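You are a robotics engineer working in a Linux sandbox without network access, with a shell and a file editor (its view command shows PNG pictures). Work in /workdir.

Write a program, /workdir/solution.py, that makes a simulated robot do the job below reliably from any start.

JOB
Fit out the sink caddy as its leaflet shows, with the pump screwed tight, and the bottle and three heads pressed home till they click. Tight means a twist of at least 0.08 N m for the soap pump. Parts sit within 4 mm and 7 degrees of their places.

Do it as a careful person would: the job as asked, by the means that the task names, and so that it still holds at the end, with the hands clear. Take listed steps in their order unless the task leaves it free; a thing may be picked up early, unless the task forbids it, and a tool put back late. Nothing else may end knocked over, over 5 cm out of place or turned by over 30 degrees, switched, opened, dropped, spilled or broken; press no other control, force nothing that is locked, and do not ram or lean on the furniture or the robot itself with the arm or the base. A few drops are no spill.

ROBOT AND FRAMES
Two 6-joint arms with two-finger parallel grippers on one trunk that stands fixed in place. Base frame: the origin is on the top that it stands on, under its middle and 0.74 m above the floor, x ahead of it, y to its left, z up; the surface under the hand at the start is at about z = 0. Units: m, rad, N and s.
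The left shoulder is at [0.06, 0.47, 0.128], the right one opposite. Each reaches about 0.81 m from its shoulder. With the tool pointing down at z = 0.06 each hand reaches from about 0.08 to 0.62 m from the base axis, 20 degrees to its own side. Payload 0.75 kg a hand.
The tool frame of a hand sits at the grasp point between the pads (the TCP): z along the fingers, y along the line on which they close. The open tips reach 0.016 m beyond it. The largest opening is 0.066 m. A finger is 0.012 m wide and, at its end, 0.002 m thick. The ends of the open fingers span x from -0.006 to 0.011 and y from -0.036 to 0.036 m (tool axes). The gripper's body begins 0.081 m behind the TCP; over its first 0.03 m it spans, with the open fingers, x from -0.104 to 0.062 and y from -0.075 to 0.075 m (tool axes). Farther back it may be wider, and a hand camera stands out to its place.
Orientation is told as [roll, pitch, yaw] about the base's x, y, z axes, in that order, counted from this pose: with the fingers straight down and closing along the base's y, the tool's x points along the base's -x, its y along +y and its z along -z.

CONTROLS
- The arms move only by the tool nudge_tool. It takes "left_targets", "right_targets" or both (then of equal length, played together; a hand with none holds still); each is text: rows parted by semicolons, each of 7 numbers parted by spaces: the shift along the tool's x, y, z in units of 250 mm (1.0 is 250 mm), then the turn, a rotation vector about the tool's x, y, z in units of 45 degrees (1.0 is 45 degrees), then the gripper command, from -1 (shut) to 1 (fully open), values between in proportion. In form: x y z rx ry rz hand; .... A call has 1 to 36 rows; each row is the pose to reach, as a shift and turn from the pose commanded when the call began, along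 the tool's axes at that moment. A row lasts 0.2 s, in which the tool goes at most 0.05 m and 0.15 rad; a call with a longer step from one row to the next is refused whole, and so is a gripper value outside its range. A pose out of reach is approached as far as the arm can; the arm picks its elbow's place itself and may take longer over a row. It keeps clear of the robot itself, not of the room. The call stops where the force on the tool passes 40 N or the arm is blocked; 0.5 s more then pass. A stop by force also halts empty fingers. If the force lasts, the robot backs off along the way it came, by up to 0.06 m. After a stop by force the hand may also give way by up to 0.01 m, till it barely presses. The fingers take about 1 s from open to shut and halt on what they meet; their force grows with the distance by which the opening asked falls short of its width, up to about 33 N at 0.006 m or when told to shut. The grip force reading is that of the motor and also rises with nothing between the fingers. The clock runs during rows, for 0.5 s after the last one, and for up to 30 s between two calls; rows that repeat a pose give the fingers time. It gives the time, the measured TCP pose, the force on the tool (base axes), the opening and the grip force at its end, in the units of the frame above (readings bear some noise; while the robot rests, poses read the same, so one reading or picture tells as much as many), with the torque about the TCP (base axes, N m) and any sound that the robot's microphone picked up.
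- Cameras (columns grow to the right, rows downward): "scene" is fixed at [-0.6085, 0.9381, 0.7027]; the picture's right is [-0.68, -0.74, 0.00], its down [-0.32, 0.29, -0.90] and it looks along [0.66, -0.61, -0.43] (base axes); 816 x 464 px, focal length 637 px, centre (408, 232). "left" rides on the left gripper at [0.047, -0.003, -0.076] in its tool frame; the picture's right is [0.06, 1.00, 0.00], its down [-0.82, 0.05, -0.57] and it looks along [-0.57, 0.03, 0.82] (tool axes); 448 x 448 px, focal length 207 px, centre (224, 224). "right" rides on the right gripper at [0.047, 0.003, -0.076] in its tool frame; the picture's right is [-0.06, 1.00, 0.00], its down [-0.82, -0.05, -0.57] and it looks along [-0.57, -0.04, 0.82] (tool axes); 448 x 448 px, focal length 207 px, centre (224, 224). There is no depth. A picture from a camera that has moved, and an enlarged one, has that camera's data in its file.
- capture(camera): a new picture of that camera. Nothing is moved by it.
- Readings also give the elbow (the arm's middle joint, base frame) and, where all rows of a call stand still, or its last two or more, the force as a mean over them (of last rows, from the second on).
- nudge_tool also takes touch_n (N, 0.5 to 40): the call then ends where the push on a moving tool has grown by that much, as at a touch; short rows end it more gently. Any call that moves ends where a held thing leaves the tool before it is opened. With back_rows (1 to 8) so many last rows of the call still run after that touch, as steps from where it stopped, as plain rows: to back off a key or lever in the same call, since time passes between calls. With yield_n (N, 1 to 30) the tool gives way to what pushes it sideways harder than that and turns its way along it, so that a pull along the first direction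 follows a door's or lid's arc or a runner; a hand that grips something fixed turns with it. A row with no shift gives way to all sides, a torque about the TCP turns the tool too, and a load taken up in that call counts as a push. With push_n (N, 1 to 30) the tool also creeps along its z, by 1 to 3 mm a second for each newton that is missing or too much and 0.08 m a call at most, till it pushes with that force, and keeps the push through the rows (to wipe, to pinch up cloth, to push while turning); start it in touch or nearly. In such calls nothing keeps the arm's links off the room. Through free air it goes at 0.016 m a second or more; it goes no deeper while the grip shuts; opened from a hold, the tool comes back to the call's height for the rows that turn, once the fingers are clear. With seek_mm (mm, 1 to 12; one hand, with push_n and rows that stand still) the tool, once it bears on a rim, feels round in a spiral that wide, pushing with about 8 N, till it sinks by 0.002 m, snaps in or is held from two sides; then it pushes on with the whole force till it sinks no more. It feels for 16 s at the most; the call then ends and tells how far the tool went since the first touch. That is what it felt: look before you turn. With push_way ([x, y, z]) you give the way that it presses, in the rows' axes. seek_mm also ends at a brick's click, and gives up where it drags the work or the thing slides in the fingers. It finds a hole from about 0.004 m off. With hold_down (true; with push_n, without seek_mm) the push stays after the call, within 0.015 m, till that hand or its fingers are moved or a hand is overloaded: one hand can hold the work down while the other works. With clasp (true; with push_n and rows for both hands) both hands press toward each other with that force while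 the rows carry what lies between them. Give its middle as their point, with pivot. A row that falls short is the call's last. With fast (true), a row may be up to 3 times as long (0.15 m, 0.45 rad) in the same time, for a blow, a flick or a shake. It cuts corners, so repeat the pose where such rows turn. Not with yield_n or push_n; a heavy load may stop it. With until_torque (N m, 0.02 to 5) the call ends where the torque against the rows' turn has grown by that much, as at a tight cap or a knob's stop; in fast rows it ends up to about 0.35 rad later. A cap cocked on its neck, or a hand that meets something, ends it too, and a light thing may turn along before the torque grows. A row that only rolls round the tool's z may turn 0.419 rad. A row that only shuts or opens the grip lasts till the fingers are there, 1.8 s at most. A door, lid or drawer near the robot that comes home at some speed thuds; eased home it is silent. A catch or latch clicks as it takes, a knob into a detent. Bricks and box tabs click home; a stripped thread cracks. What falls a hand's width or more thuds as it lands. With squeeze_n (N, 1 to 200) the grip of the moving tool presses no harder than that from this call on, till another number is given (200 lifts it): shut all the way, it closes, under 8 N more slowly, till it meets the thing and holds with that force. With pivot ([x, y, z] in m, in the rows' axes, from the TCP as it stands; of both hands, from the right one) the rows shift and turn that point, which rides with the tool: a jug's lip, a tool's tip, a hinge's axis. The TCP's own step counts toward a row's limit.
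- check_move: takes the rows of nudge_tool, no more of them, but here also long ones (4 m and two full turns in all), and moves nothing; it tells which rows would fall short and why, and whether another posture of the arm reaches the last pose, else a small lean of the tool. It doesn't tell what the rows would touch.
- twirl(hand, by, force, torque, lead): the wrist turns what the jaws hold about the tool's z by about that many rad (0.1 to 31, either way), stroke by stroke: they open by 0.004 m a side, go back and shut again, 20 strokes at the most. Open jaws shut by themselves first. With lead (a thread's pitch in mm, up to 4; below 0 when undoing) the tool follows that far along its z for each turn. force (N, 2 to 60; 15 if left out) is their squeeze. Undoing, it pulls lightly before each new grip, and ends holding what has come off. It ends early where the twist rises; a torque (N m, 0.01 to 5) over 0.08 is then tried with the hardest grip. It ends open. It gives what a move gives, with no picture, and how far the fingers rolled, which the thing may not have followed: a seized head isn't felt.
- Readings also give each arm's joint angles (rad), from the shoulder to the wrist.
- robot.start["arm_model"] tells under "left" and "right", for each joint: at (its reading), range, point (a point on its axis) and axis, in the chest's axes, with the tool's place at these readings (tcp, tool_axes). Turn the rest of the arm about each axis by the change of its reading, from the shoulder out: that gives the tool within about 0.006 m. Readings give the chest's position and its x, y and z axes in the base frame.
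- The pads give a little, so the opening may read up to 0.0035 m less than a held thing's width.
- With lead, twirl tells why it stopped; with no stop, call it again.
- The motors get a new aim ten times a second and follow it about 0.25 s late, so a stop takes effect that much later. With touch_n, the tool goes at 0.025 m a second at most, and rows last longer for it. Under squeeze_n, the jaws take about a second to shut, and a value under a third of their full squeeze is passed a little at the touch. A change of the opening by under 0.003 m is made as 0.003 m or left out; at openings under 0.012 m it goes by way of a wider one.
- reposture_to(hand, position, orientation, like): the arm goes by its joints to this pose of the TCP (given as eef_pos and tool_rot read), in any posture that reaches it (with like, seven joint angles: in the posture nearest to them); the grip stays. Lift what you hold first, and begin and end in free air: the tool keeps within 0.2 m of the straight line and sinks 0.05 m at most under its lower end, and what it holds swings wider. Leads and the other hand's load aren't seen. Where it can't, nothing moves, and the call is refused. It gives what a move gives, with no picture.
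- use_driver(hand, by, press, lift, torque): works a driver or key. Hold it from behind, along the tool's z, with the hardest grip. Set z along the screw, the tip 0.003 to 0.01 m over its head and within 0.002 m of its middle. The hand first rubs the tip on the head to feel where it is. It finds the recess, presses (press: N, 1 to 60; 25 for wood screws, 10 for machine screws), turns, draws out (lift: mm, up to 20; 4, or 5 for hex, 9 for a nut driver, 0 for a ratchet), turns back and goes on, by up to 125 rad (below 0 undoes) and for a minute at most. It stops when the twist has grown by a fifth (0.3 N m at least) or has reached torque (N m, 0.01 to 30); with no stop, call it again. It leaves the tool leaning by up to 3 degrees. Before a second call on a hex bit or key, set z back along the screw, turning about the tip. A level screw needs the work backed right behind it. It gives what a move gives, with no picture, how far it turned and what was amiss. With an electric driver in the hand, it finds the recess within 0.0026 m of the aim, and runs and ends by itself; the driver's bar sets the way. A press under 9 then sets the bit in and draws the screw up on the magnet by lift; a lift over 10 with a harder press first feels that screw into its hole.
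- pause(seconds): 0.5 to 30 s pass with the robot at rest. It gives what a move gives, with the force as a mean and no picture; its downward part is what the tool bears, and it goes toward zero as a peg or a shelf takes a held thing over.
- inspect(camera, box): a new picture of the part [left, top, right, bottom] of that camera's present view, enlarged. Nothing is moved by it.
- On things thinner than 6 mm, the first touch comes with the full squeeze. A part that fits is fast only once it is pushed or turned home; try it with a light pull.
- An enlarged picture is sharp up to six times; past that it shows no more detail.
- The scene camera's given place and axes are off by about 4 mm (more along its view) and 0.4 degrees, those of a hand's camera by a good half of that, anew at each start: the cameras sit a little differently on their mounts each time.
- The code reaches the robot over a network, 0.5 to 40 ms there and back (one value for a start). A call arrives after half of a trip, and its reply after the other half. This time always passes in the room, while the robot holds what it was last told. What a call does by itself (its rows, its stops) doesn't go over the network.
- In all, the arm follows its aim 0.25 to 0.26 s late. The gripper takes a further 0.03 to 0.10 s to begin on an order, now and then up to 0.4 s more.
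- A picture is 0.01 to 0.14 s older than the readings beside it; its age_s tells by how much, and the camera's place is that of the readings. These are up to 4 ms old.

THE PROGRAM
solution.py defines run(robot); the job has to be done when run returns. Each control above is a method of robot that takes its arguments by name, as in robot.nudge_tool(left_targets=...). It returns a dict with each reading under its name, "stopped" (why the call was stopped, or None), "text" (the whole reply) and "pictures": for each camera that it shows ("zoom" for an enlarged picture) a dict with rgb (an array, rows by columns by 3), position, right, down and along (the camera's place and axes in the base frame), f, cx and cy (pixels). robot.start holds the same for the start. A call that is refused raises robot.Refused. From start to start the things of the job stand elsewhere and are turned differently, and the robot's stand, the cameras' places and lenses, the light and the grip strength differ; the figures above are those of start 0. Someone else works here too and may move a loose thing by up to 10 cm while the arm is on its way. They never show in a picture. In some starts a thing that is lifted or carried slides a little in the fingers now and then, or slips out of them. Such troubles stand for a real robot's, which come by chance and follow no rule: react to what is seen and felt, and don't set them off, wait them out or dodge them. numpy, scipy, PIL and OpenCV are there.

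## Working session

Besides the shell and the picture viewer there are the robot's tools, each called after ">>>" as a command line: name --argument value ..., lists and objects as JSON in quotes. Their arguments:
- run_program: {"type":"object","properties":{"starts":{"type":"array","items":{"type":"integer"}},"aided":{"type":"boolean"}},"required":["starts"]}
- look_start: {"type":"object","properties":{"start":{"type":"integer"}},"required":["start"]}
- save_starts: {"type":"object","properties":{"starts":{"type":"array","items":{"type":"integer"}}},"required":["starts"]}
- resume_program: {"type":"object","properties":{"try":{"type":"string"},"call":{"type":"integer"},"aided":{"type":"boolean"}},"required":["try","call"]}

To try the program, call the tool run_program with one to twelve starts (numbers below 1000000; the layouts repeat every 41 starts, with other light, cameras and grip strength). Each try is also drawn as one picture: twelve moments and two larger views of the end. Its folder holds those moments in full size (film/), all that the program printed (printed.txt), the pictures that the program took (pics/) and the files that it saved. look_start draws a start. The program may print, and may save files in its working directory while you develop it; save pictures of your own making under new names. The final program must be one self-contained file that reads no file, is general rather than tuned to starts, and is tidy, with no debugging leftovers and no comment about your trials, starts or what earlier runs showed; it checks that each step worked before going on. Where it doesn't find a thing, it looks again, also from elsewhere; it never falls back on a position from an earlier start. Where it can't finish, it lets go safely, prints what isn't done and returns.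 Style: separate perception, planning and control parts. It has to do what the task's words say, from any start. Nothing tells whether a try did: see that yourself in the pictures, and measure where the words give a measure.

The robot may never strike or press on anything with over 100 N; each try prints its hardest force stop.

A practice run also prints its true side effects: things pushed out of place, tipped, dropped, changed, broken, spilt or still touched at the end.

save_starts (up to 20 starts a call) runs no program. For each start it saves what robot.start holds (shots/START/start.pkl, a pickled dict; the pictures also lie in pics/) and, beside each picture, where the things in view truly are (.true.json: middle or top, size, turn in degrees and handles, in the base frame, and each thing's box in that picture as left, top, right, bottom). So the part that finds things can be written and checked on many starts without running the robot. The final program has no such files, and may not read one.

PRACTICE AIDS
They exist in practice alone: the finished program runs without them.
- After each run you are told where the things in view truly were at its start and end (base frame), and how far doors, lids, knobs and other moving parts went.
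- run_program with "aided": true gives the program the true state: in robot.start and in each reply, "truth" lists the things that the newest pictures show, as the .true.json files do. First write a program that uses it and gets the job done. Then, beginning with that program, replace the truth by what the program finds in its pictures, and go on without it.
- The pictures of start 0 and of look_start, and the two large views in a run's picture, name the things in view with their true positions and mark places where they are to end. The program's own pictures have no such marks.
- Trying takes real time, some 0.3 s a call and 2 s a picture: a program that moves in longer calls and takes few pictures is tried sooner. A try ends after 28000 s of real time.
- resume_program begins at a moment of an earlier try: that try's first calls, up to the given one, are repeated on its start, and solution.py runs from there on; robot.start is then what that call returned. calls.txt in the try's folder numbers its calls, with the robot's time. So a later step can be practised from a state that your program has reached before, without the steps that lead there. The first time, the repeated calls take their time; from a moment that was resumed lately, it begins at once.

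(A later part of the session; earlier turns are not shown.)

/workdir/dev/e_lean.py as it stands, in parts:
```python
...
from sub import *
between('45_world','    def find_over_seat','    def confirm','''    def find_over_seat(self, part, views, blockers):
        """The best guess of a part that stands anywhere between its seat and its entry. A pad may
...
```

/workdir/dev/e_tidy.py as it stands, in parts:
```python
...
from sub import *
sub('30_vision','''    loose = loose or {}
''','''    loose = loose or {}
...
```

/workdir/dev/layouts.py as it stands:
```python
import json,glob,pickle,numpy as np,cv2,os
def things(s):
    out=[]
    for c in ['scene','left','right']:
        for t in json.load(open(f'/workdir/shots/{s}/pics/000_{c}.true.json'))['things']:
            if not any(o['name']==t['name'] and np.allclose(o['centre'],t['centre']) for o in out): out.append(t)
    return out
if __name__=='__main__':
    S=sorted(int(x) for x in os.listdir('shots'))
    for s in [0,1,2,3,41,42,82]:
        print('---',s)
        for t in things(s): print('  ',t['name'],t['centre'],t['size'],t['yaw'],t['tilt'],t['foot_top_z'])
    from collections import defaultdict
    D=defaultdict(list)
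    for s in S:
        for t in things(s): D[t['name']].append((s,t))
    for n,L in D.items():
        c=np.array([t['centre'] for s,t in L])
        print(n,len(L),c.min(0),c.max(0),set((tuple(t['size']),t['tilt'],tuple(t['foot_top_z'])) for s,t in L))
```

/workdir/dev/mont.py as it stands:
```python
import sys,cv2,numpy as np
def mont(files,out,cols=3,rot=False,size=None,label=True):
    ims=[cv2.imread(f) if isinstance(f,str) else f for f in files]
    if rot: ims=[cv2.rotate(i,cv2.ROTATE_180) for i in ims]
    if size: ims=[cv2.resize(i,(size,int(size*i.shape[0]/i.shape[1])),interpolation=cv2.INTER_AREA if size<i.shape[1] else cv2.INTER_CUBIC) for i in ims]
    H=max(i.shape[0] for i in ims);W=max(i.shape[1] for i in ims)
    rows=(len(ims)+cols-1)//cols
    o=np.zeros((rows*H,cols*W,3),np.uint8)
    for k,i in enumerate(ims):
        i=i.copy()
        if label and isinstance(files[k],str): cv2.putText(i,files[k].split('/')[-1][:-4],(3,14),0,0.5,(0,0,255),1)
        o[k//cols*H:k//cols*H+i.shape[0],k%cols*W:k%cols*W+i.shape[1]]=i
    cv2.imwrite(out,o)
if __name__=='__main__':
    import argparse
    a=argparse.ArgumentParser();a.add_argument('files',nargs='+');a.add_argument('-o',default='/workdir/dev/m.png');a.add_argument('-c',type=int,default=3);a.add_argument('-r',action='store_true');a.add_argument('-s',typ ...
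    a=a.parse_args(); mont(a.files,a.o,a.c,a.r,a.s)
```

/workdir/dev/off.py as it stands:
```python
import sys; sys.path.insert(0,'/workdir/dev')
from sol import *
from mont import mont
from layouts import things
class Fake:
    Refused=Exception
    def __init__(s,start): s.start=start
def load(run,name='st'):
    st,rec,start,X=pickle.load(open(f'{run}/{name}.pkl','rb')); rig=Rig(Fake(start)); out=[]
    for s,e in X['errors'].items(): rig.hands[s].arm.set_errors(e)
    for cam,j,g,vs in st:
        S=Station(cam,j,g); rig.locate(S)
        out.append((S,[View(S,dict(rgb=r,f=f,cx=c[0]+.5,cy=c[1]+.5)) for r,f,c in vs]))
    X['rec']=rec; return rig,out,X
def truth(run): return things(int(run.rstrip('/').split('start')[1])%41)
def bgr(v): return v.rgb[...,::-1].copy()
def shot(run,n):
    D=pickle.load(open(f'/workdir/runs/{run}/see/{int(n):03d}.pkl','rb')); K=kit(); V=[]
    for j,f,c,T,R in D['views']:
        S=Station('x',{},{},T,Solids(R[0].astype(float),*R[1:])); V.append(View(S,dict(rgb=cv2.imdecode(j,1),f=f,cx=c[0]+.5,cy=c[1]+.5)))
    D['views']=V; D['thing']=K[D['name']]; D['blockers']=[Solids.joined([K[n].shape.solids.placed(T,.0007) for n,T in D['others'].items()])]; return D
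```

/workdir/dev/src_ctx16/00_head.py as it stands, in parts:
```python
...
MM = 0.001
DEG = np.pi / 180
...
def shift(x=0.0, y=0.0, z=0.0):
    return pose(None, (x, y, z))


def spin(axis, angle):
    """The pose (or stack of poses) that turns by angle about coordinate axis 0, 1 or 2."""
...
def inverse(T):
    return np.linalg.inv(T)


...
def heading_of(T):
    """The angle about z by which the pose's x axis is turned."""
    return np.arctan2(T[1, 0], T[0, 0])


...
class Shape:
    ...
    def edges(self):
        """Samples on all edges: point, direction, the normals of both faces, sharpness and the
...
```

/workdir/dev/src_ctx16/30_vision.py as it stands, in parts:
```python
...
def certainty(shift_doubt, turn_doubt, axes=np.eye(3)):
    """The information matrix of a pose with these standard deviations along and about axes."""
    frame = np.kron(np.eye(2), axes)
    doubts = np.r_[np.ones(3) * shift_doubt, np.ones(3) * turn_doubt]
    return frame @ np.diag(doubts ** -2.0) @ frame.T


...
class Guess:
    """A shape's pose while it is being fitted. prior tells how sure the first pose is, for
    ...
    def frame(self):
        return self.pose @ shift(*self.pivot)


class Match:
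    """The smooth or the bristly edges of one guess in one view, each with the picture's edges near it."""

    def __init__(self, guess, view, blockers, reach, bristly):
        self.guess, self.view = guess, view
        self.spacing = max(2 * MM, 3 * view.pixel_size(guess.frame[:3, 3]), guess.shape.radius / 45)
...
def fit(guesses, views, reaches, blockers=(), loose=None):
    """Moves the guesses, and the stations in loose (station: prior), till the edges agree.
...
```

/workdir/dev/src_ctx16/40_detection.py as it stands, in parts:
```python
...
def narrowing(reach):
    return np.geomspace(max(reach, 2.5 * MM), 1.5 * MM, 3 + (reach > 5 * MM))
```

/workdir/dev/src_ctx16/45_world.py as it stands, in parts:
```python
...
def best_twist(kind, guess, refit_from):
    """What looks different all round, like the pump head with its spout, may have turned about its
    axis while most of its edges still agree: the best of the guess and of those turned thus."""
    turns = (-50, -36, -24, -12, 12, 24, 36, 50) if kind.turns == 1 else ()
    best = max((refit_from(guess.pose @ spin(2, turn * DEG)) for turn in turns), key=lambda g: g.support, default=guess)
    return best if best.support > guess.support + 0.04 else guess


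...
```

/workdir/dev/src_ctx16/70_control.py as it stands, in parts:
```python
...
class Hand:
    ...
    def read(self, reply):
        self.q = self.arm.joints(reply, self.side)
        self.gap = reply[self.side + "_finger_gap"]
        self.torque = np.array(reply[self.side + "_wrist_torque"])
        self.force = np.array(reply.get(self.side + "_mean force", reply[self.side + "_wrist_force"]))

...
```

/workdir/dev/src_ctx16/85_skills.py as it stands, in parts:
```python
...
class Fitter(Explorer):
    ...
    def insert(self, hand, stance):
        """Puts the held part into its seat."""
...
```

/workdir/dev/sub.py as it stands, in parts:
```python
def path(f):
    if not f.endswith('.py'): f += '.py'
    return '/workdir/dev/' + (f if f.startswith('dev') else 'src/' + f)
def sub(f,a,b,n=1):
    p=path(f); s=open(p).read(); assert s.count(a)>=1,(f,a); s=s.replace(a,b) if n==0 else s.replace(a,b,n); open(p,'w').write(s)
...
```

```bash
cd /workdir && sed -n 110,202p dev/src/15_parts.py; cat dev/src/90_job.py
```

```text
                      + holds(0, 8, 21, (0, 20), (0,), 0.8, frame=ASIDE[0])
                      + holds(0, 8, 21, (0, 20), (0,), 0.8, frame=ASIDE[1]),
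                      pushes=pushes(20.7, 12, range(0, 360, 45)),
                      spills=(lying(12.9, 78), lying(12.9, -78), upturned(20.7))),
    "dish handle": handle_kind(DISH_HANDLE, 73),
    "cup handle": handle_kind(CUP_HANDLE, 84),
    "dish head": Kind(DISH_HEAD, ROUND, (STANDING,), holds(24, 6, 42, (*LEANS, 126, 138, 180)),
                      pushes=pushes(43.3, 12), spills=(lying(21), upturned(43.3))),
    "cup head": Kind(CUP_HEAD, ROUND, (STANDING, lying(20)),
                     holds(38, 3, 40, LEANS) + holds(32, 10, 40, (90,), cost=0.2)
                     + holds(8, 8, 30, (90, 110, 135), cost=0.4),
                     stable=2, pushes=pushes(60, 12), spills=(upturned(60),)),
    "pad": Kind(PAD, 2, (STANDING, lying(12.4), lying(27.6, 90)),
                holds(68, 10, 55, (7, 22, *LEANS)) + holds(74, 10, 55, (0, 7, 12, 18, 24), cost=0.2)
                + holds(42.5, 10, 55, (70, 90), cost=0.1) + holds(68, 6, 25, LEANS[3:], (90,), 0.5),
                stable=2, reversible=True, soft=True),
}


@dataclass(eq=False)
class Thing:
    """A thing on the table. paints names, for each piece of its shape, the main colour and then
    lesser ones. A part has a seat: its pose on its parent once fitted; entry is how far above the
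    seat it first meets anything. rider_of is the thing that it now stands in or on, and packed its
    pose in the packing block for as long as it is there. fast: it has clicked or is screwed tight.
    sought: it has been searched for before, so it may have fallen since; last: about where it was
    lost; perched: it has fallen onto or against other things."""
    name: str
    kind: Kind
    paints: tuple
    parent: "Thing" = None
    seat: np.ndarray = None
    entry: float = 0.0
    fastening: str = None
    pose: np.ndarray = None
    rider_of: "Thing" = None
    packed: np.ndarray = None
    fast: bool = False
    fitted: bool = False
    sought: bool = False
    last: np.ndarray = None
    perched: bool = False

    @property
    def shape(self):
        return self.kind.shape

    @property
    def guided(self):
        """Whether the walls of the caddy guide it on its way in."""
        return self.parent.name == "caddy" and not self.kind.soft

    @property
    def lies_flat(self):
        return self.kind.flat and abs(self.pose[2, 0]) > 0.9

    @property
    def rims(self):
        """The heights above its seat at which it has to pass an opening, from the top down."""
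        last = RIM - FLOOR * MM if self.kind.soft else self.entry - self.kind.mouth
        return sorted({self.entry, last}, reverse=True)

    @property
    def depth(self):
        """How far it has to be lifted straight up to come free."""
        return 8 * MM + (self.entry if self.rider_of is self.parent else 20 * MM * bool(self.rider_of or self.perched))


def kit():
    """The caddy, block and leaflet, then the parts in the leaflet's order."""
    things = {name: Thing(name, KINDS[name], tuple(paints.split(","))) for name, paints in (
        ("caddy", "white black"),
        ("leaflet", "white tan black red pink orange yellow blue sky"),
        ("block", "tan white, tan"))}

    def add(name, kind, paints, parent, x, z, entry, fastening=None):
        things[name] = Thing(name, KINDS[kind], tuple(paints.split(",")), things[parent],
                             shift(x * MM, 0, z * MM), entry * MM, fastening)

    for name, x, packed in zip(("first divider", "second divider"), SLOT_X, (0, -45)):
        add(name, "divider", "white", "caddy", x, FLOOR, 42 - FLOOR)
        things[name].packed = shift(packed * MM, 0, 4 * MM)
    add("bottle", "bottle", "orange white tan black, orange", "caddy", BOTTLE_X, FLOOR, 42 - FLOOR, "click")
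    add("pump", "pump", "white, black, black, white", "bottle", 0, 21, 75, "screw")
    add("pump head", "pump head", "black", "pump", 0, 92, 12, "click")
    add("dish handle", "dish handle", "white", "caddy", HOLE_X[0], FLOOR, 42 - FLOOR)
    add("cup handle", "cup handle", "pink", "caddy", HOLE_X[1], FLOOR, 42 - FLOOR)
    add("dish head", "dish head", "white, white, sky white blue black", "dish handle", 0, 95, 12, "click")
    add("cup head", "cup head", "pink", "cup handle", 0, 115, 12, "click")
    for colour, x in zip(("blue", "yellow", "red"), PAD_X):
        add(colour + " pad", "pad", colour + " white" + {"blue": " sky", "yellow": " tan", "red": ""}[colour],
            "caddy", x, FLOOR, 56)
    return things


# ======================================================================================
# The job
# ======================================================================================

ATTEMPTS = 10
ATTEMPTS = 8  #DEV


class Job(Fitter):
    """Takes the parts in the leaflet's order, checks each and copes with what goes wrong."""

    def __init__(self, robot):
        super().__init__(robot)
        self.shunned, self.step, self.moved, self.unheard = Counter(), (), set(), 0

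    def route(self, part, *layouts):
        """The planner for a part among the other things as they stand now, or as in the layouts."""
        terrain = self.terrain_with(*layouts or [self.world.layout(part)])
        spaces = {hand.side: Space(hand.arm, terrain, arm_balls(self.rig.other(hand).arm, PARKED))
                  for hand in self.hands}
        seat = self.world.planned(part)[part.parent] @ part.seat if layouts else self.world.seat_of(part)
        return Route(spaces, part, seat, self.shunned)

    def attempt(self, purpose, stance):
        """Notes the step that is being tried, so that another is preferred if it fails."""
        self.step = (purpose, stance.side, stance.hold)
        LOG("  ", purpose, stance.side, "lean", round(np.degrees(np.arccos(min(1, -stance.tool[2, 2])))), "up", stance.upward, "cost", round(stance.cost, 2), stance.tool[:3, 3] * 1e3)  #DEV
        return stance

    def in_the_way(self, part):
        """The part that has to be moved now so that this one can be picked up in its turn, if any."""
        layout = {**self.world.layout(part), **self.world.planned(part)}
        if not self.route(part, layout).blocked():
            return None
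        near = [other for other in self.world.loose() if length(other.pose[:3, 3] - part.pose[:3, 3]) < 0.2]
        return next((other for other in sorted(near, key=lambda other: other is not part)
                     if other not in self.moved and not self.route(other, self.world.layout(other)).blocked()
                     and (other is part or not self.route(part, {**layout, other: None}).blocked())), None)

    def move_aside(self, part):
        """Sets a part, in a hand or on the table, down where it will be free in its turn."""
        later = self.route(part, self.world.layout(part), self.world.planned(part))
        if part.pose is not None:
            now = self.route(part, self.world.layout(part))
            index = later.aside(now.options, now.starts.cost[0] + now.penalty("pick", now.options))[0]
            self.pick(part, self.attempt("pick", now.starts.stance(0, index)))
        hand = self.carrier()
        self.set_down(hand, self.attempt("table", later.aside([(hand.side, hand.load.hold)], np.zeros(1))[1]))

    def make_room(self, part):
        """Sees to it that this part and all later ones can be picked up."""
        if self.carrier() and self.carrier().load.part is not part:
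            self.move_aside(self.carrier().load.part)
        for other in map(self.in_the_way, [] if self.carrier() else self.world.loose()):
            if other:
                self.moved.add(other)
                self.move_aside(other)

    def pick_up(self, part):
        """Picks the part up for its way to the seat. Where it has none, it is pushed onto open table."""
        route = self.route(part)
        try:
            stance = route.from_rest()
        except Trouble:
            if part.rider_of is None:
                stance, last = route.shove()
                self.shove(part, self.attempt("shove", stance), last)
            raise
        self.pick(part, self.attempt("pick", stance))

    def bring(self, part):
        """Takes the part, by as many changes of grip as it needs, into its seat. Returns the hand."""
        for _ in range(12):
            hand = self.carrier()
            if hand is None:
                self.pick_up(part)
                checkpoint(self, "picked")  #DEV
                continue
            purpose, stance = self.route(part).from_hand(hand.side, hand.load.hold)
            if purpose == "seat":
                self.insert(hand, self.attempt(purpose, stance))
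                return hand
            if purpose == "table":
                self.set_down(hand, self.attempt(purpose, stance))
            else:
                self.hand_over(hand, self.attempt(purpose, stance[0]), stance[1])
        raise Trouble(f"the {part.name} did not get to its place")

    def revisit(self, skill, part, holds):
        """Uses a skill on a part that stands in its parent, if a hand can get at it, and looks at the result."""
        stance = self.route(part).in_place(skill.__name__, holds)
        if stance:
            hand = skill(part, self.attempt(skill.__name__, stance))
            with suppress(Trouble):
                self.watch(hand, part, [hand.tool])
            self.verify(hand, part)

    def secure(self, part):
        """Presses home what has a latch, in the grip and then with the fingertips, till every latch
        up to this part has been heard to take, or has borne the hardest push twice and sits low."""
        due = self.world.latching(part)
        owed = lambda: len(due) - (self.rig.clicks - self.rig.pops + self.unheard)
        for other in 2 * due[:2]:
            for skill, holds in ((self.reseat, other.kind.holds), (self.push, other.kind.pushes)):
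                if owed() > 0:
                    self.revisit(skill, other, holds)
        if part in due:
            part.fast = owed() <= 0 or self.world.misfit(part)[0] < 2 * MM
        self.unheard += owed() - sum(not other.fast for other in due)

    def fit_part(self, part):
        """One try at fitting a part; it counts as fitted once it is seen to sit right."""
        self.make_room(part)
        if part.pose is None and not self.carrier():
            raise Trouble(f"the {part.name} was not found")
        if part.rider_of is part.parent:
            self.examine(part)
            if part.kind.soft and self.world.misfit(part)[0] > 15 * MM:
                part.rider_of, part.perched = None, True
        if part.rider_of is not part.parent:
            self.verify(self.bring(part), part)
        elif not (self.world.sits_right(part) or self.world.ready_to_fasten(part) or self.world.askew(part, part.pose)):
            self.revisit(self.reseat, part, part.kind.holds)
        if self.world.askew(part, part.pose):
            self.revisit(self.swivel, part, part.kind.holds)
        checkpoint(self, "released")  #DEV
        if part.fastening == "screw" and self.world.ready_to_fasten(part) and not self.world.sits_right(part):
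            self.secure(part)
            route, part.fast = self.route(part), False
            self.verify(self.screw(part, self.attempt("turn", route.for_turning()), route), part)
        if self.world.ready_to_fasten(part) or not part.fastening:
            self.secure(part)
        part.fitted = self.world.sits_right(part)

    def retreat(self):
        """Lets go of all that is not safely held and takes both hands out of the way."""
        for hand in self.hands:
            if hand.load and hand.load.part.rider_of:
                hand.load.part.pose, hand.load = hand.tool @ hand.load.pose, None
            if hand.load and not hand.holds():
                hand.load.part.last, hand.load = hand.tool[:3, 3], None
            if not hand.load:
                self.rig.grip(hand, min(hand.gap + 10 * MM, OPEN))
        for hand in sorted(self.hands, key=lambda hand: -hand.tool[2, 3]):
            with suppress(Trouble):
                self.draw_back(hand, hand.tool, np.clip(0.17 - hand.tool[2, 3], 0.04, HOVER), 1)
            self.go(hand, PARKED)
            if not hand.load:
                self.rig.grip(hand, OPEN)

    def empty_hands(self):
        for hand in self.hands:
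            if hand.load:
                self.put_away(hand)
                self.go(hand, PARKED)

    def prepare(self):
        self.rise()
        self.take_stock(self.get_bearings())

    def finish(self, part):
        self.shunned, lost_track, carried = Counter(), False, None
        for _ in range(ATTEMPTS):
            self.step = ()
            try:
                if lost_track:
                    self.retreat()
                    if self.carrier() and self.carrier().load is carried:
                        self.empty_hands()
                    carried = self.carrier() and self.carrier().load
                    self.take_stock(self.overviews())
                    lost_track = False
                checkpoint(self, part.name)  #DEV
                self.fit_part(part)
                if part.fitted:
                    return
                raise Stuck(f"the {part.name} does not sit right yet")
            except SETBACKS as trouble:
                print(f"Trying again: {trouble}.")
                LOG("TROUBLE", self.rig.robot.n, trouble, "" if isinstance(trouble, Trouble) else __import__("traceback").format_exc())  #DEV
                lost_track = not isinstance(trouble, Stuck)
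                self.rig.doubt_aims()
                self.shunned[self.step] += 3.0 if isinstance(trouble, OutOfReach) else 0.4
                self.shunned[self.step[:2]] += 0.3
        raise Trouble(f"the {part.name} could not be fitted")

    def undone(self):
        return [part for part in self.world.parts if not part.fitted]

    def work(self):
        try:
            self.prepare()
            for _ in range(3):
                if self.undone():
                    for part in self.undone():
                        self.finish(part)
                    self.retreat()
                    self.world.review(self.overviews() + self.close_looks())
                    self.remap()
        except SETBACKS as trouble:
            print(f"Giving up: {trouble}.")
        for step in (self.retreat, self.empty_hands):
            with suppress(*SETBACKS):
                step()
        undone = [part.name for part in self.undone()]
        undone += ["a latch that was not heard to click"] * (self.unheard > 0)
        print("Not done: " + ", ".join(undone) + "." if undone else "All parts are fitted.")


def run(robot):
    cv2.setNumThreads(1)
    Job(robot).work()
```

```bash
cd /workdir && grep -n "pump head" runs/081_start286/log.txt | tail -30; echo; grep -n "pump head" runs/091_start5/log.txt | tail -12; echo; grep -n "pump head" runs/091_start33/log.txt | head -50
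```

```text
43:      candidate pump head [[ 195.74 -167.8    10.34]] 43 0.63 0.94 3.91
44:      candidate pump head [[ 175.8  -185.91   10.35]] -137 0.29 0.62 1.92
45:   seek pump head [ 195.74 -167.8    10.34]
244:CHECKPOINT pump head 388 t 575.5 cpu 51
245:   route pump head seat 0.71
247:  [54] pump head sup 0.99 seen 184 moved [-0.2  0.4 -0. ] mm [ 0.  -0.  -0.1] deg
249:  [55] pump head sup 0.99 seen 210 moved [ 0.4  0.  -0. ] mm [ 0.  -0.   0.1] deg
252:  [56] pump head in the hand sup 0.88 seen 192 moved [ 0.6  0.5 -0.9] mm [ 1.   0.2 -0.6] deg
254:   route pump head seat 0.01
256:  [57] pump head in the hand sup 0.62 seen 188 moved [-0.   0.6 -0.6] mm [-3.3 -0.1  1.1] deg
260:  [61] pump head sup 0.61 seen 572 moved [-0.1  0.  -0.1] mm [ 0.5 -0.   0.2] deg
279:  [66] pump head sup 0.64 seen 612 moved [-1.  -0.1  0.2] mm [-0.2  0.   3.3] deg
622:   review pump head 0.62 [ 0.28 -0.46  0.28]

494:   seek pump head [280.77  40.49  10.36]
495:CHECKPOINT pump head 1098 t 1408.1 cpu 134
496:   route pump head seat 0.9
498:  [92] pump head sup 0.99 seen 230 moved [-0.3  0.2 -0. ] mm [-0.   0.   0.2] deg
500:  [93] pump head sup 0.97 seen 228 moved [-0.2 -0.3  0. ] mm [0.  0.  0.1] deg
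503:  [94] pump head in the hand sup 0.95 seen 152 moved [-0.2 -0.2 -0.1] mm [ 1.6  0.4 -0.6] deg
505:   route pump head seat 0.12
507:  [95] pump head in the hand sup 0.95 seen 118 moved [ 0.  -0.1 -0.2] mm [ 1.1 -0.6 -0.3] deg
512:  [99] pump head sup 0.94 seen 474 moved [ 0.2 -0.6 -0.8] mm [0.2 0.2 0.6] deg
533:  [104] pump head sup 0.93 seen 662 moved [ 0.2 -0.2 -0.4] mm [ 0.1 -0.2  0.2] deg
1118:   review pump head 0.81 [-1.05  1.01 -0.21]
1165:   review pump head 0.83 [-1.08  0.76 -0.38]

37:      candidate pump head [[ 197.95 -275.66   10.35]] 21 0.69 0.9 2.76
38:      candidate pump head [[ 173.02 -286.08   10.35]] -155 0.28 0.62 1.37
39:   seek pump head [ 197.95 -275.66   10.35]
68:   confirm pump head 0.87 0.56 0.42
130:   confirm pump head 0.89 0.96 0.63
289:CHECKPOINT pump head 537 t 759.1 cpu 59
290:   route pump head seat 0.95
292:  [55] pump head sup 0.99 seen 208 moved [ 0.2  1.1 -0. ] mm [ 0.  -0.  -0.3] deg
294:  [56] pump head sup 0.98 seen 204 moved [-0.1 -0.2 -0. ] mm [ 0. -0.  0.] deg
297:  [57] pump head in the hand sup 0.94 seen 168 moved [-0.5  0.4 -0.3] mm [-1.7 -0.6 -0.5] deg
299:   route pump head seat 0.23
301:DROP pump head [322.15 -73.54 178.01]
314:      candidate pump head [[  62.05 -258.51   10.09]] 48 0.63 0.42 1.46
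315:      candidate pump head [[  64.44 -264.42   10.09]] 31 0.69 0.51 1.52
316:      candidate pump head [[  62.66 -259.9    10.35]] 41 0.47 0.64 1.03
317:      candidate pump head [[  41.66 -276.91   10.35]] -142 0.31 0.53 0.72
318:   seek pump head [  64.44 -264.42   10.09]
319:CHECKPOINT pump head 619 t 859.0 cpu 67
320:   route pump head seat 3.72
322:  [58] pump head sup 0.63 seen 224 moved [-1.   3.2  0. ] mm [ 0.   0.  -4.2] deg
324:  [59] pump head sup 0.55 seen 214 moved [-0.7  0.   0. ] mm [ 0.  0. -1.] deg
327:  [60] pump head in the hand sup 0.61 seen 180 moved [-0.2 -1.   3.3] mm [2.4 2.3 2.2] deg
329:   route pump head seat 2.02
331:  [61] pump head in the hand sup 0.68 seen 180 moved [-0.2  0.1  0.2] mm [-2.  -0.2 -0.2] deg
335:  [65] pump head sup 0.60 seen 442 moved [ 0.8 -0.1 -0.2] mm [-0.1 -0.5 -0.1] deg
368:TROUBLE 705 the pump head does not go in 
369:CHECKPOINT pump head 705 t 985.6 cpu 82
370:   route pump head seat 2.73
372:  [66] pump head in the hand sup 0.64 seen 210 moved [-2.6  1.4 -1.1] mm [-3.1 -3.1  0.6] deg
377:  [70] pump head sup 0.74 seen 444 moved [ 0.  -0.2  0.1] mm [-0.8 -3.  -0.3] deg
390:CHECKPOINT pump head 774 t 1057.3 cpu 92
391:   route pump head table 2.34
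393:  [71] pump head in the hand sup 0.96 seen 140 moved [-0.   0.2  0. ] mm [ 2.7 -0.8 -0.6] deg
395:  [72] pump head sup 0.92 seen 146 moved [ 2.7 -5.3 -0. ] mm [ 0.   0.  -2.1] deg
396:   route pump head seat 0.82
398:  [73] pump head sup 0.77 seen 228 moved [-2.  -0.5  0. ] mm [-0.  -0.  -5.7] deg
400:  [74] pump head sup 0.80 seen 228 moved [-0.5 -0.6  0. ] mm [-0.  -0.   0.9] deg
403:  [75] pump head in the hand sup 0.85 seen 136 moved [-0.  0.  0.] mm [-0.   0.3 -0. ] deg
406:   route pump head seat 0.1
408:  [76] pump head in the hand sup 0.91 seen 134 moved [-0. -0.  0.] mm [ 0.2  0.4 -0. ] deg
412:  [80] pump head sup 0.79 seen 404 moved [ 0.5 -0.1 -0.6] mm [ 0.1 -0.1 -0.2] deg
445:TROUBLE 863 the pump head does not go in 
446:CHECKPOINT pump head 863 t 1181.0 cpu 99
447:   route pump head seat 0.78
449:  [81] pump head in the hand sup 0.95 seen 128 moved [ 0.5 -0.2 -0.5] mm [ 0.2 -0.  -0. ] deg
453:  [85] pump head sup 0.81 seen 398 moved [ 0.4 -0.2 -0.5] mm [ 0.1 -0.2 -0.3] deg
486:TROUBLE 926 the pump head does not go in 
487:CHECKPOINT pump head 926 t 1258.6 cpu 101
488:   route pump head seat 1.48
490:  [86] pump head in the hand sup 0.97 seen 128 moved [ 0.  0. -0.] mm [ 0.1 -0.  -0. ] deg
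```

```bash
cd /workdir && cat > dev/t93.py <<'E'
from off import *
for run,n in [('081_start286',56),('081_start286',57),('081_start286',61),('081_start286',66),('091_start5',94),('091_start5',95),('091_start5',99),('091_start33',75),('091_start33',76),('091_start33',57)]:
    D=shot(run,n); out=[]
    for turn in (0,-50,-36,-24,-12,12,24,36,50):
        g=Guess(D['thing'].shape,D['pose']@spin(2,turn*DEG),certainty(2*MM,4*DEG))
        fit([g],D['views'],narrowing(5*MM),D['blockers'])
        out.append('%d>%d: %.2f/%d=%d'%(turn,heading_of(inverse(D['pose'])@g.pose)/DEG,g.support,g.seen*1e3,g.seen*1e3*(g.support-.4)))
    print(run,n,D['name'],'\n  ',' | '.join(out))
E
cd dev && python3 t93.py
```

```text
081_start286 56 pump head 
   0>0: 0.90/192=95 | -50>-52: 0.86/146=67 | -36>-37: 0.76/156=55 | -24>-25: 0.70/174=52 | -12>0: 0.93/188=98 | 12>14: 0.68/194=54 | 24>26: 0.64/178=42 | 36>36: 0.74/162=55 | 50>49: 0.85/144=64
081_start286 57 pump head 
   0>1: 0.60/180=35 | -50>-48: 0.75/144=50 | -36>-35: 0.74/148=50 | -24>-29: 0.75/160=56 | -12>-14: 0.89/184=90 | 12>14: 0.56/188=30 | 24>26: 0.59/164=30 | 36>37: 0.70/142=43 | 50>49: 0.79/132=51
081_start286 61 pump head 
   0>0: 0.61/574=122 | -50>-48: 0.73/474=158 | -36>-33: 0.70/516=155 | -24>-16: 0.92/572=295 | -12>-16: 0.92/574=296 | 12>14: 0.62/560=123 | 24>27: 0.67/510=137 | 36>32: 0.70/494=150 | 50>49: 0.74/470=158
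081_start286 66 pump head 
   0>0: 0.65/612=153 | -50>-42: 0.65/596=151 | -36>-34: 0.70/596=177 | -24>-20: 0.97/594=338 | -12>-19: 0.97/594=340 | 12>10: 0.65/598=146 | 24>27: 0.66/576=149 | 36>37: 0.63/590=138 | 50>45: 0.64/594=142
091_start5 94 pump head 
   0>0: 0.95/150=82 | -50>-49: 0.95/114=62 | -36>-36: 0.92/122=63 | -24>-24: 0.88/130=61 | -12>-14: 0.93/140=73 | 12>0: 0.95/160=87 | 24>23: 0.65/178=44 | 36>36: 0.69/174=50 | 50>50: 0.75/154=54
091_start5 95 pump head 
   0>0: 0.92/118=60 | -50>-60: 0.88/134=64 | -36>-35: 0.93/114=60 | -24>-23: 0.90/116=57 | -12>-12: 0.88/120=57 | 12>11: 0.85/130=57 | 24>22: 0.85/136=61 | 36>36: 0.92/150=78 | 50>38: 0.88/160=76
091_start5 99 pump head 
   0>0: 0.94/472=257 | -50>-51: 0.76/414=148 | -36>-27: 0.82/418=176 | -24>-22: 0.81/440=179 | -12>0: 0.95/470=258 | 12>0: 0.94/480=260 | 24>27: 0.70/466=139 | 36>36: 0.65/524=128 | 50>49: 0.69/482=139
091_start33 75 pump head 
   0>0: 0.81/136=55 | -50>-49: 0.81/154=62 | -36>-35: 0.76/148=52 | -24>-23: 0.80/130=52 | -12>-11: 0.86/132=61 | 12>12: 0.78/134=50 | 24>23: 0.86/144=66 | 36>35: 0.82/158=66 | 50>48: 0.74/168=56
091_start33 76 pump head 
   0>0: 0.93/134=70 | -50>-49: 0.68/184=52 | -36>-36: 0.76/170=61 | -24>-22: 0.89/140=67 | -12>-11: 0.92/132=69 | 12>11: 0.91/134=68 | 24>24: 0.89/144=70 | 36>39: 0.86/160=74 | 50>46: 0.81/166=67
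091_start33 57 pump head 
   0>0: 0.93/172=91 | -50>-50: 0.62/164=36 | -36>-38: 0.55/176=25 | -24>-21: 0.58/168=30 | -12>-18: 0.60/174=34 | 12>0: 0.92/170=87 | 24>23: 0.66/166=43 | 36>35: 0.68/150=42 | 50>50: 0.78/128=48
```

```bash
cd /workdir && cat > dev/e1.py <<'E'
import sys; sys.path.insert(0,'dev')
from sub import *
sub('30_vision','''        return self.pose @ shift(*self.pivot)

''','''        return self.pose @ shift(*self.pivot)

    @property
    def credit(self):
        """The length of edge that agrees beyond chance; unlike the support, it does not gain from hiding edges."""
        return self.seen * max(self.support - 0.4, 0)

''')
sub('45_world','''    best = max((refit_from(guess.pose @ spin(2, turn * DEG)) for turn in turns), key=lambda g: g.support, default=guess)
    return best if best.support > guess.support + 0.04 else guess
''','''    best = max((refit_from(guess.pose @ spin(2, turn * DEG)) for turn in turns), key=lambda g: g.credit, default=guess)
    return best if best.credit > 1.12 * guess.credit and best.support > guess.support else guess
''')
E
python3 dev/e1.py; grep -n "settle" -B12 -A14 runs/091_start5/log.txt | sed -n 1,70p; grep -n "def ease" -A32 dev/src/70_control.py; grep -n "def grip" -A14 dev/src/70_control.py
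```

```text
361-   seat left lean 70 up 0.0 cost 1.59 [412.09  34.63 106.76]
362-  [68] pump in the hand sup 0.92 seen 328 moved [ 0.7  0.1 -2.5] mm [ 0.2 -0.1  0.1] deg
363-  [69] caddy sup 0.92 seen 1076 moved [ 0.1 -0.3 -0. ] mm [0. 0. 0.] deg
364-  [70] caddy sup 0.92 seen 1362 moved [-0.1 -0.  -0.7] mm [ 0.   0.3 -0.1] deg
365-  [71] bottle sup 0.95 seen 862 moved [ 0.1 -0.2 -0.1] mm [ 0.6  0.2 -0.2] deg
366-  [72] pump sup 0.87 seen 918 moved [ 0.9  0.1 -0.8] mm [ 0.  -0.2  0. ] deg
367-   at 4.0 [ 0.07 -1.11 80.62] [ 1.5 -1.5  1.4]
368-   at 0.0 [ 0.51  1.04 73.01] [ 0.2 -0.6  1.3]
369-   at -3.0 [ 0.22  1.11 71.85] [-0.7  2.8 -0.2]
370-   at 4.0 [-0.29 -0.96 17.61] [ 1.1 -1.7 -1.8]
371-   at 0.0 [ 0.75 -0.34 17.5 ] [ 1.1 -0.2  1.6]
372-   at -3.0 [0.23 0.71 8.83] [0.1 0.8 0.5]
373:   settle [0.23 0.71 8.83] [0.1 0.8 0.5]
374-  [73] caddy sup 0.92 seen 1145 moved [ 0.2  0.1 -0. ] mm [-0.   0.   0.2] deg
375-  [74] caddy sup 0.93 seen 1514 moved [ 0.6  0.3 -1.3] mm [ 0.  -0.  -0.1] deg
376-  [75] bottle sup 0.99 seen 577 moved [ 0.5  0.1 -0.4] mm [ 0.2 -0.  -0.1] deg
377-  [76] pump sup 0.96 seen 804 moved [ 0.8  0.1 -1. ] mm [0.  0.4 3.1] deg
378-   misfit [5.93 0.61 0.5 ]
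379-CHECKPOINT released 885 t 1123.2 cpu 122
380-   turning [1.65  inf]
381-   turn left lean 0 up 0.0 cost 1.65 [419.6   35.48 120.14]
382-  [77] pump sup 0.91 seen 298 moved [1.  0.4 0.3] mm [ 0.7  0.6 -0.1] deg
383-   call 889 check_move None {'every row is in reach': ''}
384-  [78] pump sup 0.90 seen 316 moved [0.  0.  0.1] mm [ 0.2 -0.1  0.3] deg
385-   eased in [ 0.36 -0.   -0.39] [-0.6 -0.1  0.3]
386-   turn 0 [420.38  35.48 120.54] [ 2.01 -2.65 -0.29] 0.05
387-   turn 0 [420.38  35.48 120.54] [ 2.28 -2.84 -0.38] 0.02
154:    def ease(self, hand, T, rounds=1, tolerance=0.6 * MM):
155-        """Corrects the command by the joints' misses, allowing for their friction, till the
156-        tool is at T or something resists. Returns the tool's miss."""
157-        q = hand.arm.reach(T[None], hand.q)[0]
158-        sag, lag = hand.arm.droop(q)
159-        for _ in range(rounds):
160-            away, miss = hand.tool[:3, 3] - T[:3, 3], q - hand.q
161-            distance = length(away)
162-            if distance < tolerance and np.abs(miss).max() < 0.012 or hand.force @ unit(away) > RESISTANCE:
163-                break
164-            leaning = np.clip((hand.aim - hand.q + sag) / lag, -1, 1)
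165-            change = (np.abs(miss) > DEADBAND) * (miss + 0.8 * lag * (np.sign(miss) - leaning))
166-            count = int(distance / (6 * MM) + np.abs(miss).max() / 0.05) + 3
167-            self.send(hand, np.linspace(hand.aim, hand.aim + change, count)[1:])
168-        return hand.tool[:3, 3] - T[:3, 3]
169-
170-    def bear(self, hand, T, point, forces, roll=0.0):
171-        """Aims the tool at T and, one row each, bears on the point with the forces (N), while
172-        the wrist rolls on by so much."""
173-        q = hand.arm.reach(T[None], hand.q)[0]
174-        sag, lag = hand.arm.droop(q)
175-        J = hand.arm.jacobian(q, point)
176-        sinking = np.clip(np.linalg.solve(J, [0, 0, -1, 0, 0, 0]), -1, 1)
177-        aims = q - sag + 0.6 * lag * sinking + forces @ J[:3] / STIFFNESS
178-        aims[:, 5] += np.linspace(0, roll, len(aims))
179-        ramp = np.linspace(hand.aim, aims[0], int(np.abs(aims[0] - hand.aim).max() / 0.03) + 1, endpoint=False)[1:]
180-        self.send(hand, np.vstack([ramp, aims]))
181-
182-    def follow(self, hand, path, speed=0.22, rest=1, **options):
183-        """Goes along a dense path of joint angles, easing in and out."""
184-        sag, lag = hand.arm.droop(path)
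185-        ahead = np.zeros_like(path)
186-        for k in range(1, len(path)):
133:    def grip(self, hand, gap, squeeze=200):
134-        hand.opening = 2 * gap / OPEN - 1
135-        self.send(hand, hand.aim[None], squeeze_n=squeeze)
136-
137-    def pinch(self, hand, soft):
138-        """Shuts the fingers: hard, or lightly and with time for foam to give."""
139-        for _ in range(6 if soft else 1):
140-            gap = hand.gap
141-            self.grip(hand, 0, 8 if soft else 200)
142-            if abs(gap - hand.gap) < 0.5 * MM:
143-                break
144-
145-    def slide(self, hand, *poses, speed=0.08, **options):
146-        """Takes the tool straight to each of the poses in turn."""
147-        way = []
```

```bash
cd /workdir && cat dev/src/70_control.py | sed -n 1,140p; grep -n "TROUBLE" runs/091_start1/log.txt runs/091_start5/log.txt
```

```text
# ======================================================================================
# Control: the two arms, their grippers and the cameras
# ======================================================================================

DEADBAND = np.array([0.8, 0.8, 1, 2, 2, 4]) * 1e-3
STIFFNESS = np.array([50, 285, 265, 25, 55, 15])
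RESISTANCE = 10.0


@dataclass
class Load:
    """A part in a hand: the hold by which it was taken, its pose in the tool frame, the opening at
    which it was taken, the sideways correction of the aim while it is pushed and whether it has
    been heard to click in this grip."""
    part: Thing
    hold: Hold
    pose: np.ndarray
    gap: float
    trim: np.ndarray = 0.0
    clicked: bool = False

    @cached_property
    def shape(self):
        """The part's shape in the grip, where foam is as narrow as the fingers stand."""
        shape, across = self.part.shape, np.abs(self.hold.tool[:3, 1])
        return shape.scaled(1 - across * (1 - self.gap / self.hold.width)) if self.part.kind.soft else shape

    def update(self, pose):
        """Notes how the part sits in the fingers; if it has swung far, it is now in another hold."""
        self.pose = pose
        if length(vector_of((pose @ self.hold.tool)[:3, :3])) > 10 * DEG:
            LOG("   swung", vector_of((pose @ self.hold.tool)[:3, :3]) / DEG)  #DEV
            self.hold = Hold(inverse(pose), self.hold.width)


class Hand:
    """One arm with its gripper: its last readings and what it was last told (aim, as joint
    angles). adrift means that the robot has changed that command by itself."""

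    def __init__(self, side, start):
        self.side, self.arm = side, Kinematics(side, start)
        self.opening = 1.0
        self.load = None
        self.aim = None
        self.adrift = False
        self.read(start)

    def read(self, reply):
        self.q = self.arm.joints(reply, self.side)
        self.gap = reply[self.side + "_finger_gap"]
        self.torque = np.array(reply[self.side + "_wrist_torque"])
        self.force = np.array(reply.get(self.side + "_mean force", reply[self.side + "_wrist_force"]))

    @property
    def tool(self):
        return self.arm.tool(self.q)

    def holds(self):
        """Whether the fingers still stand about as they did when they took their load."""
        return self.load is not None and self.gap > 0.6 * self.load.gap


class Rig:
    """The robot's controls in terms of joint paths, true poses and views. clicks counts the
    latches that were heard to take, and pops those that were heard to let go."""

    def __init__(self, robot):
        self.robot = robot
        self.hands = {side: Hand(side, robot.start) for side in SIDES}
        self.pictures = {name: (p["f"], np.array([p["cx"], p["cy"]]), np.array(p["rgb"].shape[1::-1]))
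                         for name, p in robot.start["pictures"].items()}
        self.table_colours = {side: table_colour(robot.start["pictures"][side]["rgb"]) for side in SIDES}
        self.clicks = self.pops = 0

    def other(self, hand):
        return self.hands[SIDES[1 - SIDES.index(hand.side)]]

    def call(self, control, **arguments):
        try:
            reply = getattr(self.robot, control)(**arguments)
        except self.robot.Refused as refusal:
            raise Trouble(f"{control} was refused: {refusal}") from None
        if "left_eef_pos" in reply:
            for hand in self.hands.values():
                hand.read(reply)
        heard = str(reply.get("heard"))
        self.clicks += heard.count("snap") + heard.count("click")
        self.pops += heard.count("pop")
        return reply

    def doubt_aims(self):
        """After a stop the robot may have changed the command of either arm."""
        for hand in self.hands.values():
            hand.adrift = True

    def set_aim(self, hand, q):
        """Makes the arm's command known exactly by stating it anew."""
        T = hand.arm.told_tool(q)
        R = (T @ DOWNWARD)[:3, :3]
        angles = [np.arctan2(R[2, 1], R[2, 2]), -np.arcsin(R[2, 0]), heading_of(R)]
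        self.call("reposture_to", hand=hand.side, position=T[:3, 3].tolist(),
                  orientation=[float(a) for a in angles], like=np.insert(q, 2, 0).tolist())
        hand.aim, hand.adrift = q, False

    def rows(self, hand, aims):
        """The rows for as many of the aims (joint angles) as one call can take."""
        steps = inverse(hand.arm.told_tool(hand.aim)) @ hand.arm.told_tool(aims[:36])
        turns = np.array([vector_of(T[:3, :3]) for T in steps])
        count = 1 + np.argmax(np.r_[length(turns[:-1]) > 2.4, True])
        return [" ".join(f"{value:.6f}" for value in (*(T[:3, 3] / 0.25), *(turn / (45 * DEG)), hand.opening))
                for T, turn in zip(steps[:count], turns)]

    def send(self, hand, aims, **options):
        """Plays one row for each of the aims; returns the last reply."""
        while len(aims):
            rows = self.rows(hand, aims)
            reply = self.call("nudge_tool", **{hand.side + "_targets": "; ".join(rows)}, **options)
            if reply["stopped"] or any("out of reach" in key for key in reply):
                hand.aim, hand.adrift = hand.q, True
                raise Trouble(reply["stopped"] or "the arm fell short of a pose")
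            hand.aim, aims = aims[len(rows) - 1], aims[len(rows):]
        MOVE(hand, reply)  #DEV
        return reply

    def check_reach(self, hand, T):
        q = hand.arm.reach(T[None], hand.q, 1.2)[0]
        rows = self.rows(hand, np.linspace(hand.aim, q - hand.arm.droop(q)[0], 8)[1:])
        if "fall short" in self.call("check_move", **{hand.side + "_targets": "; ".join(rows)})["text"]:
            raise OutOfReach("the arm cannot go all the way to the part")

    def grip(self, hand, gap, squeeze=200):
        hand.opening = 2 * gap / OPEN - 1
        self.send(hand, hand.aim[None], squeeze_n=squeeze)

    def pinch(self, hand, soft):
        """Shuts the fingers: hard, or lightly and with time for foam to give."""
        for _ in range(6 if soft else 1):
            gap = hand.gap
runs/091_start1/log.txt:54:TROUBLE 135 dropped on purpose 
runs/091_start1/log.txt:149:TROUBLE 354 dropped on purpose 
runs/091_start1/log.txt:169:TROUBLE 423 no way was found to bring the second divider to its place 
runs/091_start1/log.txt:233:TROUBLE 559 there is no free way for the arm 
runs/091_start1/log.txt:260:TROUBLE 638 dropped on purpose 
runs/091_start1/log.txt:340:TROUBLE 794 stopped in row 1 (left hand): the force on the tool passed its limit at 40 N (the readings are from after the stop); the commanded pose is now the measured one 
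runs/091_start1/log.txt:356:TROUBLE 855 the pump in the hand is not where it was expected 
runs/091_start1/log.txt:469:TROUBLE 1100 dropped on purpose 
runs/091_start1/log.txt:573:TROUBLE 1329 dropped on purpose 
runs/091_start1/log.txt:601:TROUBLE 1465 the dish handle is not where it was expected 
runs/091_start1/log.txt:681:TROUBLE 1678 dropped on purpose 
runs/091_start1/log.txt:711:TROUBLE 1767 dropped on purpose 
runs/091_start1/log.txt:737:TROUBLE 1853 the dish head is not where it was expected 
runs/091_start1/log.txt:797:TROUBLE 1984 dropped on purpose 
runs/091_start1/log.txt:857:TROUBLE 2118 dropped on purpose 
runs/091_start1/log.txt:867:TROUBLE 2182 the blue pad in the hand is not where it was expected 
runs/091_start1/log.txt:943:TROUBLE 2374 the blue pad does not sit right yet 
runs/091_start1/log.txt:1034:TROUBLE 2532 dropped on purpose 
runs/091_start1/log.txt:1096:TROUBLE 2688 the red pad does not sit right yet 
runs/091_start5/log.txt:56:TROUBLE 132 dropped on purpose 
runs/091_start5/log.txt:231:TROUBLE 469 the fingers met something on their way in 
runs/091_start5/log.txt:250:TROUBLE 534 the pump is not where it was expected 
runs/091_start5/log.txt:280:TROUBLE 624 the pump is not where it was expected 
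runs/091_start5/log.txt:319:TROUBLE 718 stopped in row 7 (left hand): the force on the tool passed its limit at 40 N (the readings are from after the stop); the commanded pose is now the measured one 
runs/091_start5/log.txt:336:TROUBLE 773 the pump has slipped out of the fingers 
runs/091_start5/log.txt:482:TROUBLE 1034 dropped on purpose 
runs/091_start5/log.txt:570:TROUBLE 1198 dropped on purpose 
runs/091_start5/log.txt:669:TROUBLE 1378 dropped on purpose 
runs/091_start5/log.txt:697:TROUBLE 1505 the dish head has slipped out of the fingers 
runs/091_start5/log.txt:720:TROUBLE 1631 the dish head was not found 
runs/091_start5/log.txt:742:TROUBLE 1756 the dish head was not found 
runs/091_start5/log.txt:762:TROUBLE 1886 the dish head was not found 
runs/091_start5/log.txt:782:TROUBLE 2013 the dish head was not found 
runs/091_start5/log.txt:802:TROUBLE 2138 the dish head was not found 
runs/091_start5/log.txt:822:TROUBLE 2268 the dish head was not found 
runs/091_start5/log.txt:837:TROUBLE 2295 dropped on purpose 
runs/091_start5/log.txt:923:TROUBLE 2518 dropped on purpose 
runs/091_start5/log.txt:925:TROUBLE 2520 stopped in row 1 (left hand): the held thing left the tool; the commanded pose is now the measured one 
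runs/091_start5/log.txt:1054:TROUBLE 2852 the yellow pad does not sit right yet 
```

```bash
cd /workdir && sed -n 322,362p runs/091_start1/log.txt | cut -c1-200; echo ------; sed -n 303,340p runs/091_start5/log.txt | cut -c1-200
```

```text
   grasp gap 0.0319
  [55] pump in the hand sup 0.94 seen 214 moved [-1.7  0.7  1.2] mm [-0.  -0.1 -0.1] deg
CHECKPOINT picked 766 t 1034.3 cpu 124
   route pump seat 1.18
   seat left lean 42 up 0.0 cost 1.18 [329.72  14.61 109.92]
  [56] pump in the hand sup 0.92 seen 210 moved [-0.   0.2  0.3] mm [ 0.3  0.1 -0. ] deg
  [57] caddy sup 0.98 seen 1252 moved [-0.7 -0.3  0. ] mm [-0.   0.   0.1] deg
  [58] caddy sup 0.98 seen 1745 moved [0.  0.2 0.3] mm [-0.  0. -0.] deg
  [59] bottle sup 0.93 seen 950 moved [ 0.3 -0.1  0.6] mm [-0.8  0.6  0.1] deg
  [60] pump sup 0.94 seen 750 moved [0.2 0.1 0.2] mm [-0.  -0.3  0.1] deg
   at 4.0 [ 0.24  0.2  77.83] [ 2.3 -2.4 -0.3]
   at 0.0 [ 0.11 -0.75 75.58] [ 0.8 -1.3  1.4]
   at -3.0 [-1.39  0.13 72.  ] [ 0.  -0.5  1.6]
   at 4.0 [-0.55 -1.36 17.65] [ 2.3 -2.6 -1.4]
   at 0.0 [ 0.46  0.58 14.55] [0.  0.2 1. ]
   at -3.0 [-1.01 -0.52 10.37] [ 1.  -0.8  0.6]
   settle [-0.62 -1.33 10.81] [ 0.9 -2.6 -0.8]
   call 794 nudge_tool stopped in row 1 (left hand): the force on the tool passed its limit at 40 N (the readings are from after the stop); the commanded pose is now the measured one {'stopped in row 
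TROUBLE 794 stopped in row 1 (left hand): the force on the tool passed its limit at 40 N (the readings are from after the stop); the commanded pose is now the measured one 
   confirm caddy 0.51 4.98 0.62
   confirm leaflet 0.84 5.25 0.81
   confirm block 0.87 1.27 0.9
   confirm blue pad 0.87 0.76 0.6
   confirm yellow pad 0.92 0.84 0.63
   confirm red pad 0.67 0.6 0.59
   confirm cup head 0.87 1.17 0.99
   confirm cup handle 0.97 0.76 0.99
   confirm dish head 0.87 0.63 0.74
   confirm dish handle 0.87 0.67 0.89
   confirm pump head 0.89 0.89 0.38
CHECKPOINT pump 853 t 1120.7 cpu 127
   route pump seat 1.92
   seat left lean 43 up 0.0 cost 1.22 [328.26  17.42 110.39]
  [61] pump in the hand sup 0.41 seen 196 moved [-0.4 -0.9  0.5] mm [-5.4 -2.1  0.4] deg
TROUBLE 855 the pump in the hand is not where it was expected 
   confirm caddy 0.58 6.04 0.65
   confirm leaflet 1.0 1.5 0.93
   confirm block 0.82 2.49 0.94
   confirm blue pad 0.65 1.03 0.57
   confirm yellow pad 0.79 1.33 0.64
   confirm red pad 0.59 1.23 0.57
------
  [59] pump in the hand sup 0.79 seen 198 moved [-0.2 -3.3  1.4] mm [-1.6  0.1  0. ] deg
CHECKPOINT picked 698 t 915.1 cpu 110
   route pump seat 1.17
   seat left lean 42 up 0.0 cost 1.17 [417.39  40.75 110.66]
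  [60] pump in the hand sup 0.89 seen 198 moved [-0.1  0.   0. ] mm [-0.   0.1 -0. ] deg
  [61] caddy sup 0.95 seen 1386 moved [-0.4 -0.8  0. ] mm [0.  0.  0.1] deg
  [62] caddy sup 0.96 seen 1824 moved [0.1 0.1 0.3] mm [ 0.1  0.1 -0. ] deg
  [63] bottle sup 0.91 seen 819 moved [ 0.6  0.  -0.3] mm [-0.8 -0.3  0.6] deg
  [64] pump sup 0.91 seen 864 moved [ 0.3  0.  -0. ] mm [ 0.2 -0.2 -0.2] deg
   at 4.0 [ 0.4  -0.23 78.29] [ 3.5 -2.7  0.1]
   at 0.0 [-0.47 -1.03 76.03] [-0.3 -0.6  0.4]
   at -3.0 [ 0.2   1.04 72.2 ] [ 0.  -0.4  0.2]
   at 4.0 [ 0.09  0.01 16.43] [ 0.  -0.8  2.2]
   at 0.0 [-1.05 -0.67 12.16] [-0.7 -0.3  0.5]
   at -3.0 [-0.41 -1.01 11.07] [0.  0.4 0.7]
   call 718 nudge_tool stopped in row 7 (left hand): the force on the tool passed its limit at 40 N (the readings are from after the stop); the commanded pose is now the measured one {'stopped in row 
TROUBLE 718 stopped in row 7 (left hand): the force on the tool passed its limit at 40 N (the readings are from after the stop); the commanded pose is now the measured one 
   call 735 nudge_tool stopped in row 9 (left hand): the held thing left the tool; the commanded pose is now the measured one {'heard': 'thud', 'stopped in row 9 (left hand)': 'the held thing left the
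   not reached: stopped in row 9 (left hand): the held thing left the tool; the commanded pose is now the measured one
   confirm caddy 0.91 5.57 0.83
   confirm leaflet 0.9 1.94 0.87
   confirm block 0.84 2.01 0.9
   confirm blue pad 0.54 0.82 0.62
   confirm yellow pad 0.83 0.93 0.66
   confirm red pad 0.79 1.36 0.65
   confirm cup head 0.76 1.25 0.98
   confirm cup handle 0.94 0.54 0.91
   confirm dish head 0.83 0.51 0.71
   confirm dish handle 0.83 0.63 0.92
   confirm pump head 0.83 0.77 0.72
CHECKPOINT pump 772 t 992.4 cpu 112
   route pump seat 1.9
   seat left lean 43 up 0.0 cost 1.2 [417.75  41.65 110.28]
TROUBLE 773 the pump has slipped out of the fingers 
   confirm caddy 0.85 5.36 0.79
   confirm leaflet 0.86 4.38 0.89
   confirm block 0.8 3.01 0.91
   confirm blue pad 0.57 1.08 0.61
```

```bash
cd /workdir && for f in runs/0[6-9]*/log.txt; do python3 - "$f" <<'E'
import sys,re
L=open(sys.argv[1]).read().split('\n')
for i,l in enumerate(L):
    if l.startswith('TROUBLE') and 'force on the tool' in l:
        ctx=[x.strip()[:70] for x in L[max(0,i-4):i-1]]
        cp=[x for x in L[:i] if x.startswith('CHECKPOINT') and 'picked' not in x and 'released' not in x]
        print(sys.argv[1].split('/')[1], cp[-1][11:26] if cp else '', '|', ' / '.join(ctx[-2:]))
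E
done; grep -h "settle" runs/0[7-9]*/log.txt | wc -l
```

```text
068_start65 pump head 861 t | route pump head table 9.56 / pick right lean 0 up 0.0 cost 1.77 [ 648.06 -447.15   20.9 ]
068_start65 pump head 1098  | route pump head table 10.06 / pick right lean 0 up 0.0 cost 1.77 [ 648.06 -447.15   20.9 ]
091_start1 pump 752 t 1007 | at -3.0 [-1.01 -0.52 10.37] [ 1.  -0.8  0.6] / settle [-0.62 -1.33 10.81] [ 0.9 -2.6 -0.8]
091_start5 pump 686 t 896. | at 0.0 [-1.05 -0.67 12.16] [-0.7 -0.3  0.5] / at -3.0 [-0.41 -1.01 11.07] [0.  0.4 0.7]
091_start9 second divider  | CHECKPOINT second divider 410 t 542.5 cpu 56 / shove left lean 0 up 1.0 cost -0.43 [385.37  68.54  20.29]
091_start9 second divider  | CHECKPOINT second divider 479 t 626.9 cpu 65 / shove left lean 0 up 1.0 cost -0.46 [382.73  73.7   20.29]
091_start9 second divider  | CHECKPOINT second divider 544 t 705.8 cpu 74 / shove left lean 0 up 1.0 cost -0.06 [380.85  75.85  20.29]
091_start9 second divider  | CHECKPOINT second divider 611 t 784.5 cpu 84 / shove left lean 0 up 1.0 cost 1.2 [375.32  77.6   20.29]
091_start9 second divider  | CHECKPOINT second divider 678 t 869.7 cpu 92 / shove left lean 0 up 1.0 cost 0.59 [373.39  74.17  20.29]
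091_start9 second divider  | CHECKPOINT second divider 747 t 958.0 cpu 101 / shove left lean 0 up 1.0 cost 1.07 [379.6   65.22  20.3 ]
091_start9 second divider  | shove left lean 0 up 1.0 cost 1.49 [378.3   62.91  20.29] / shove [2.48 0.66 3.06] [ 1.2 -1.   1.8]
51
```

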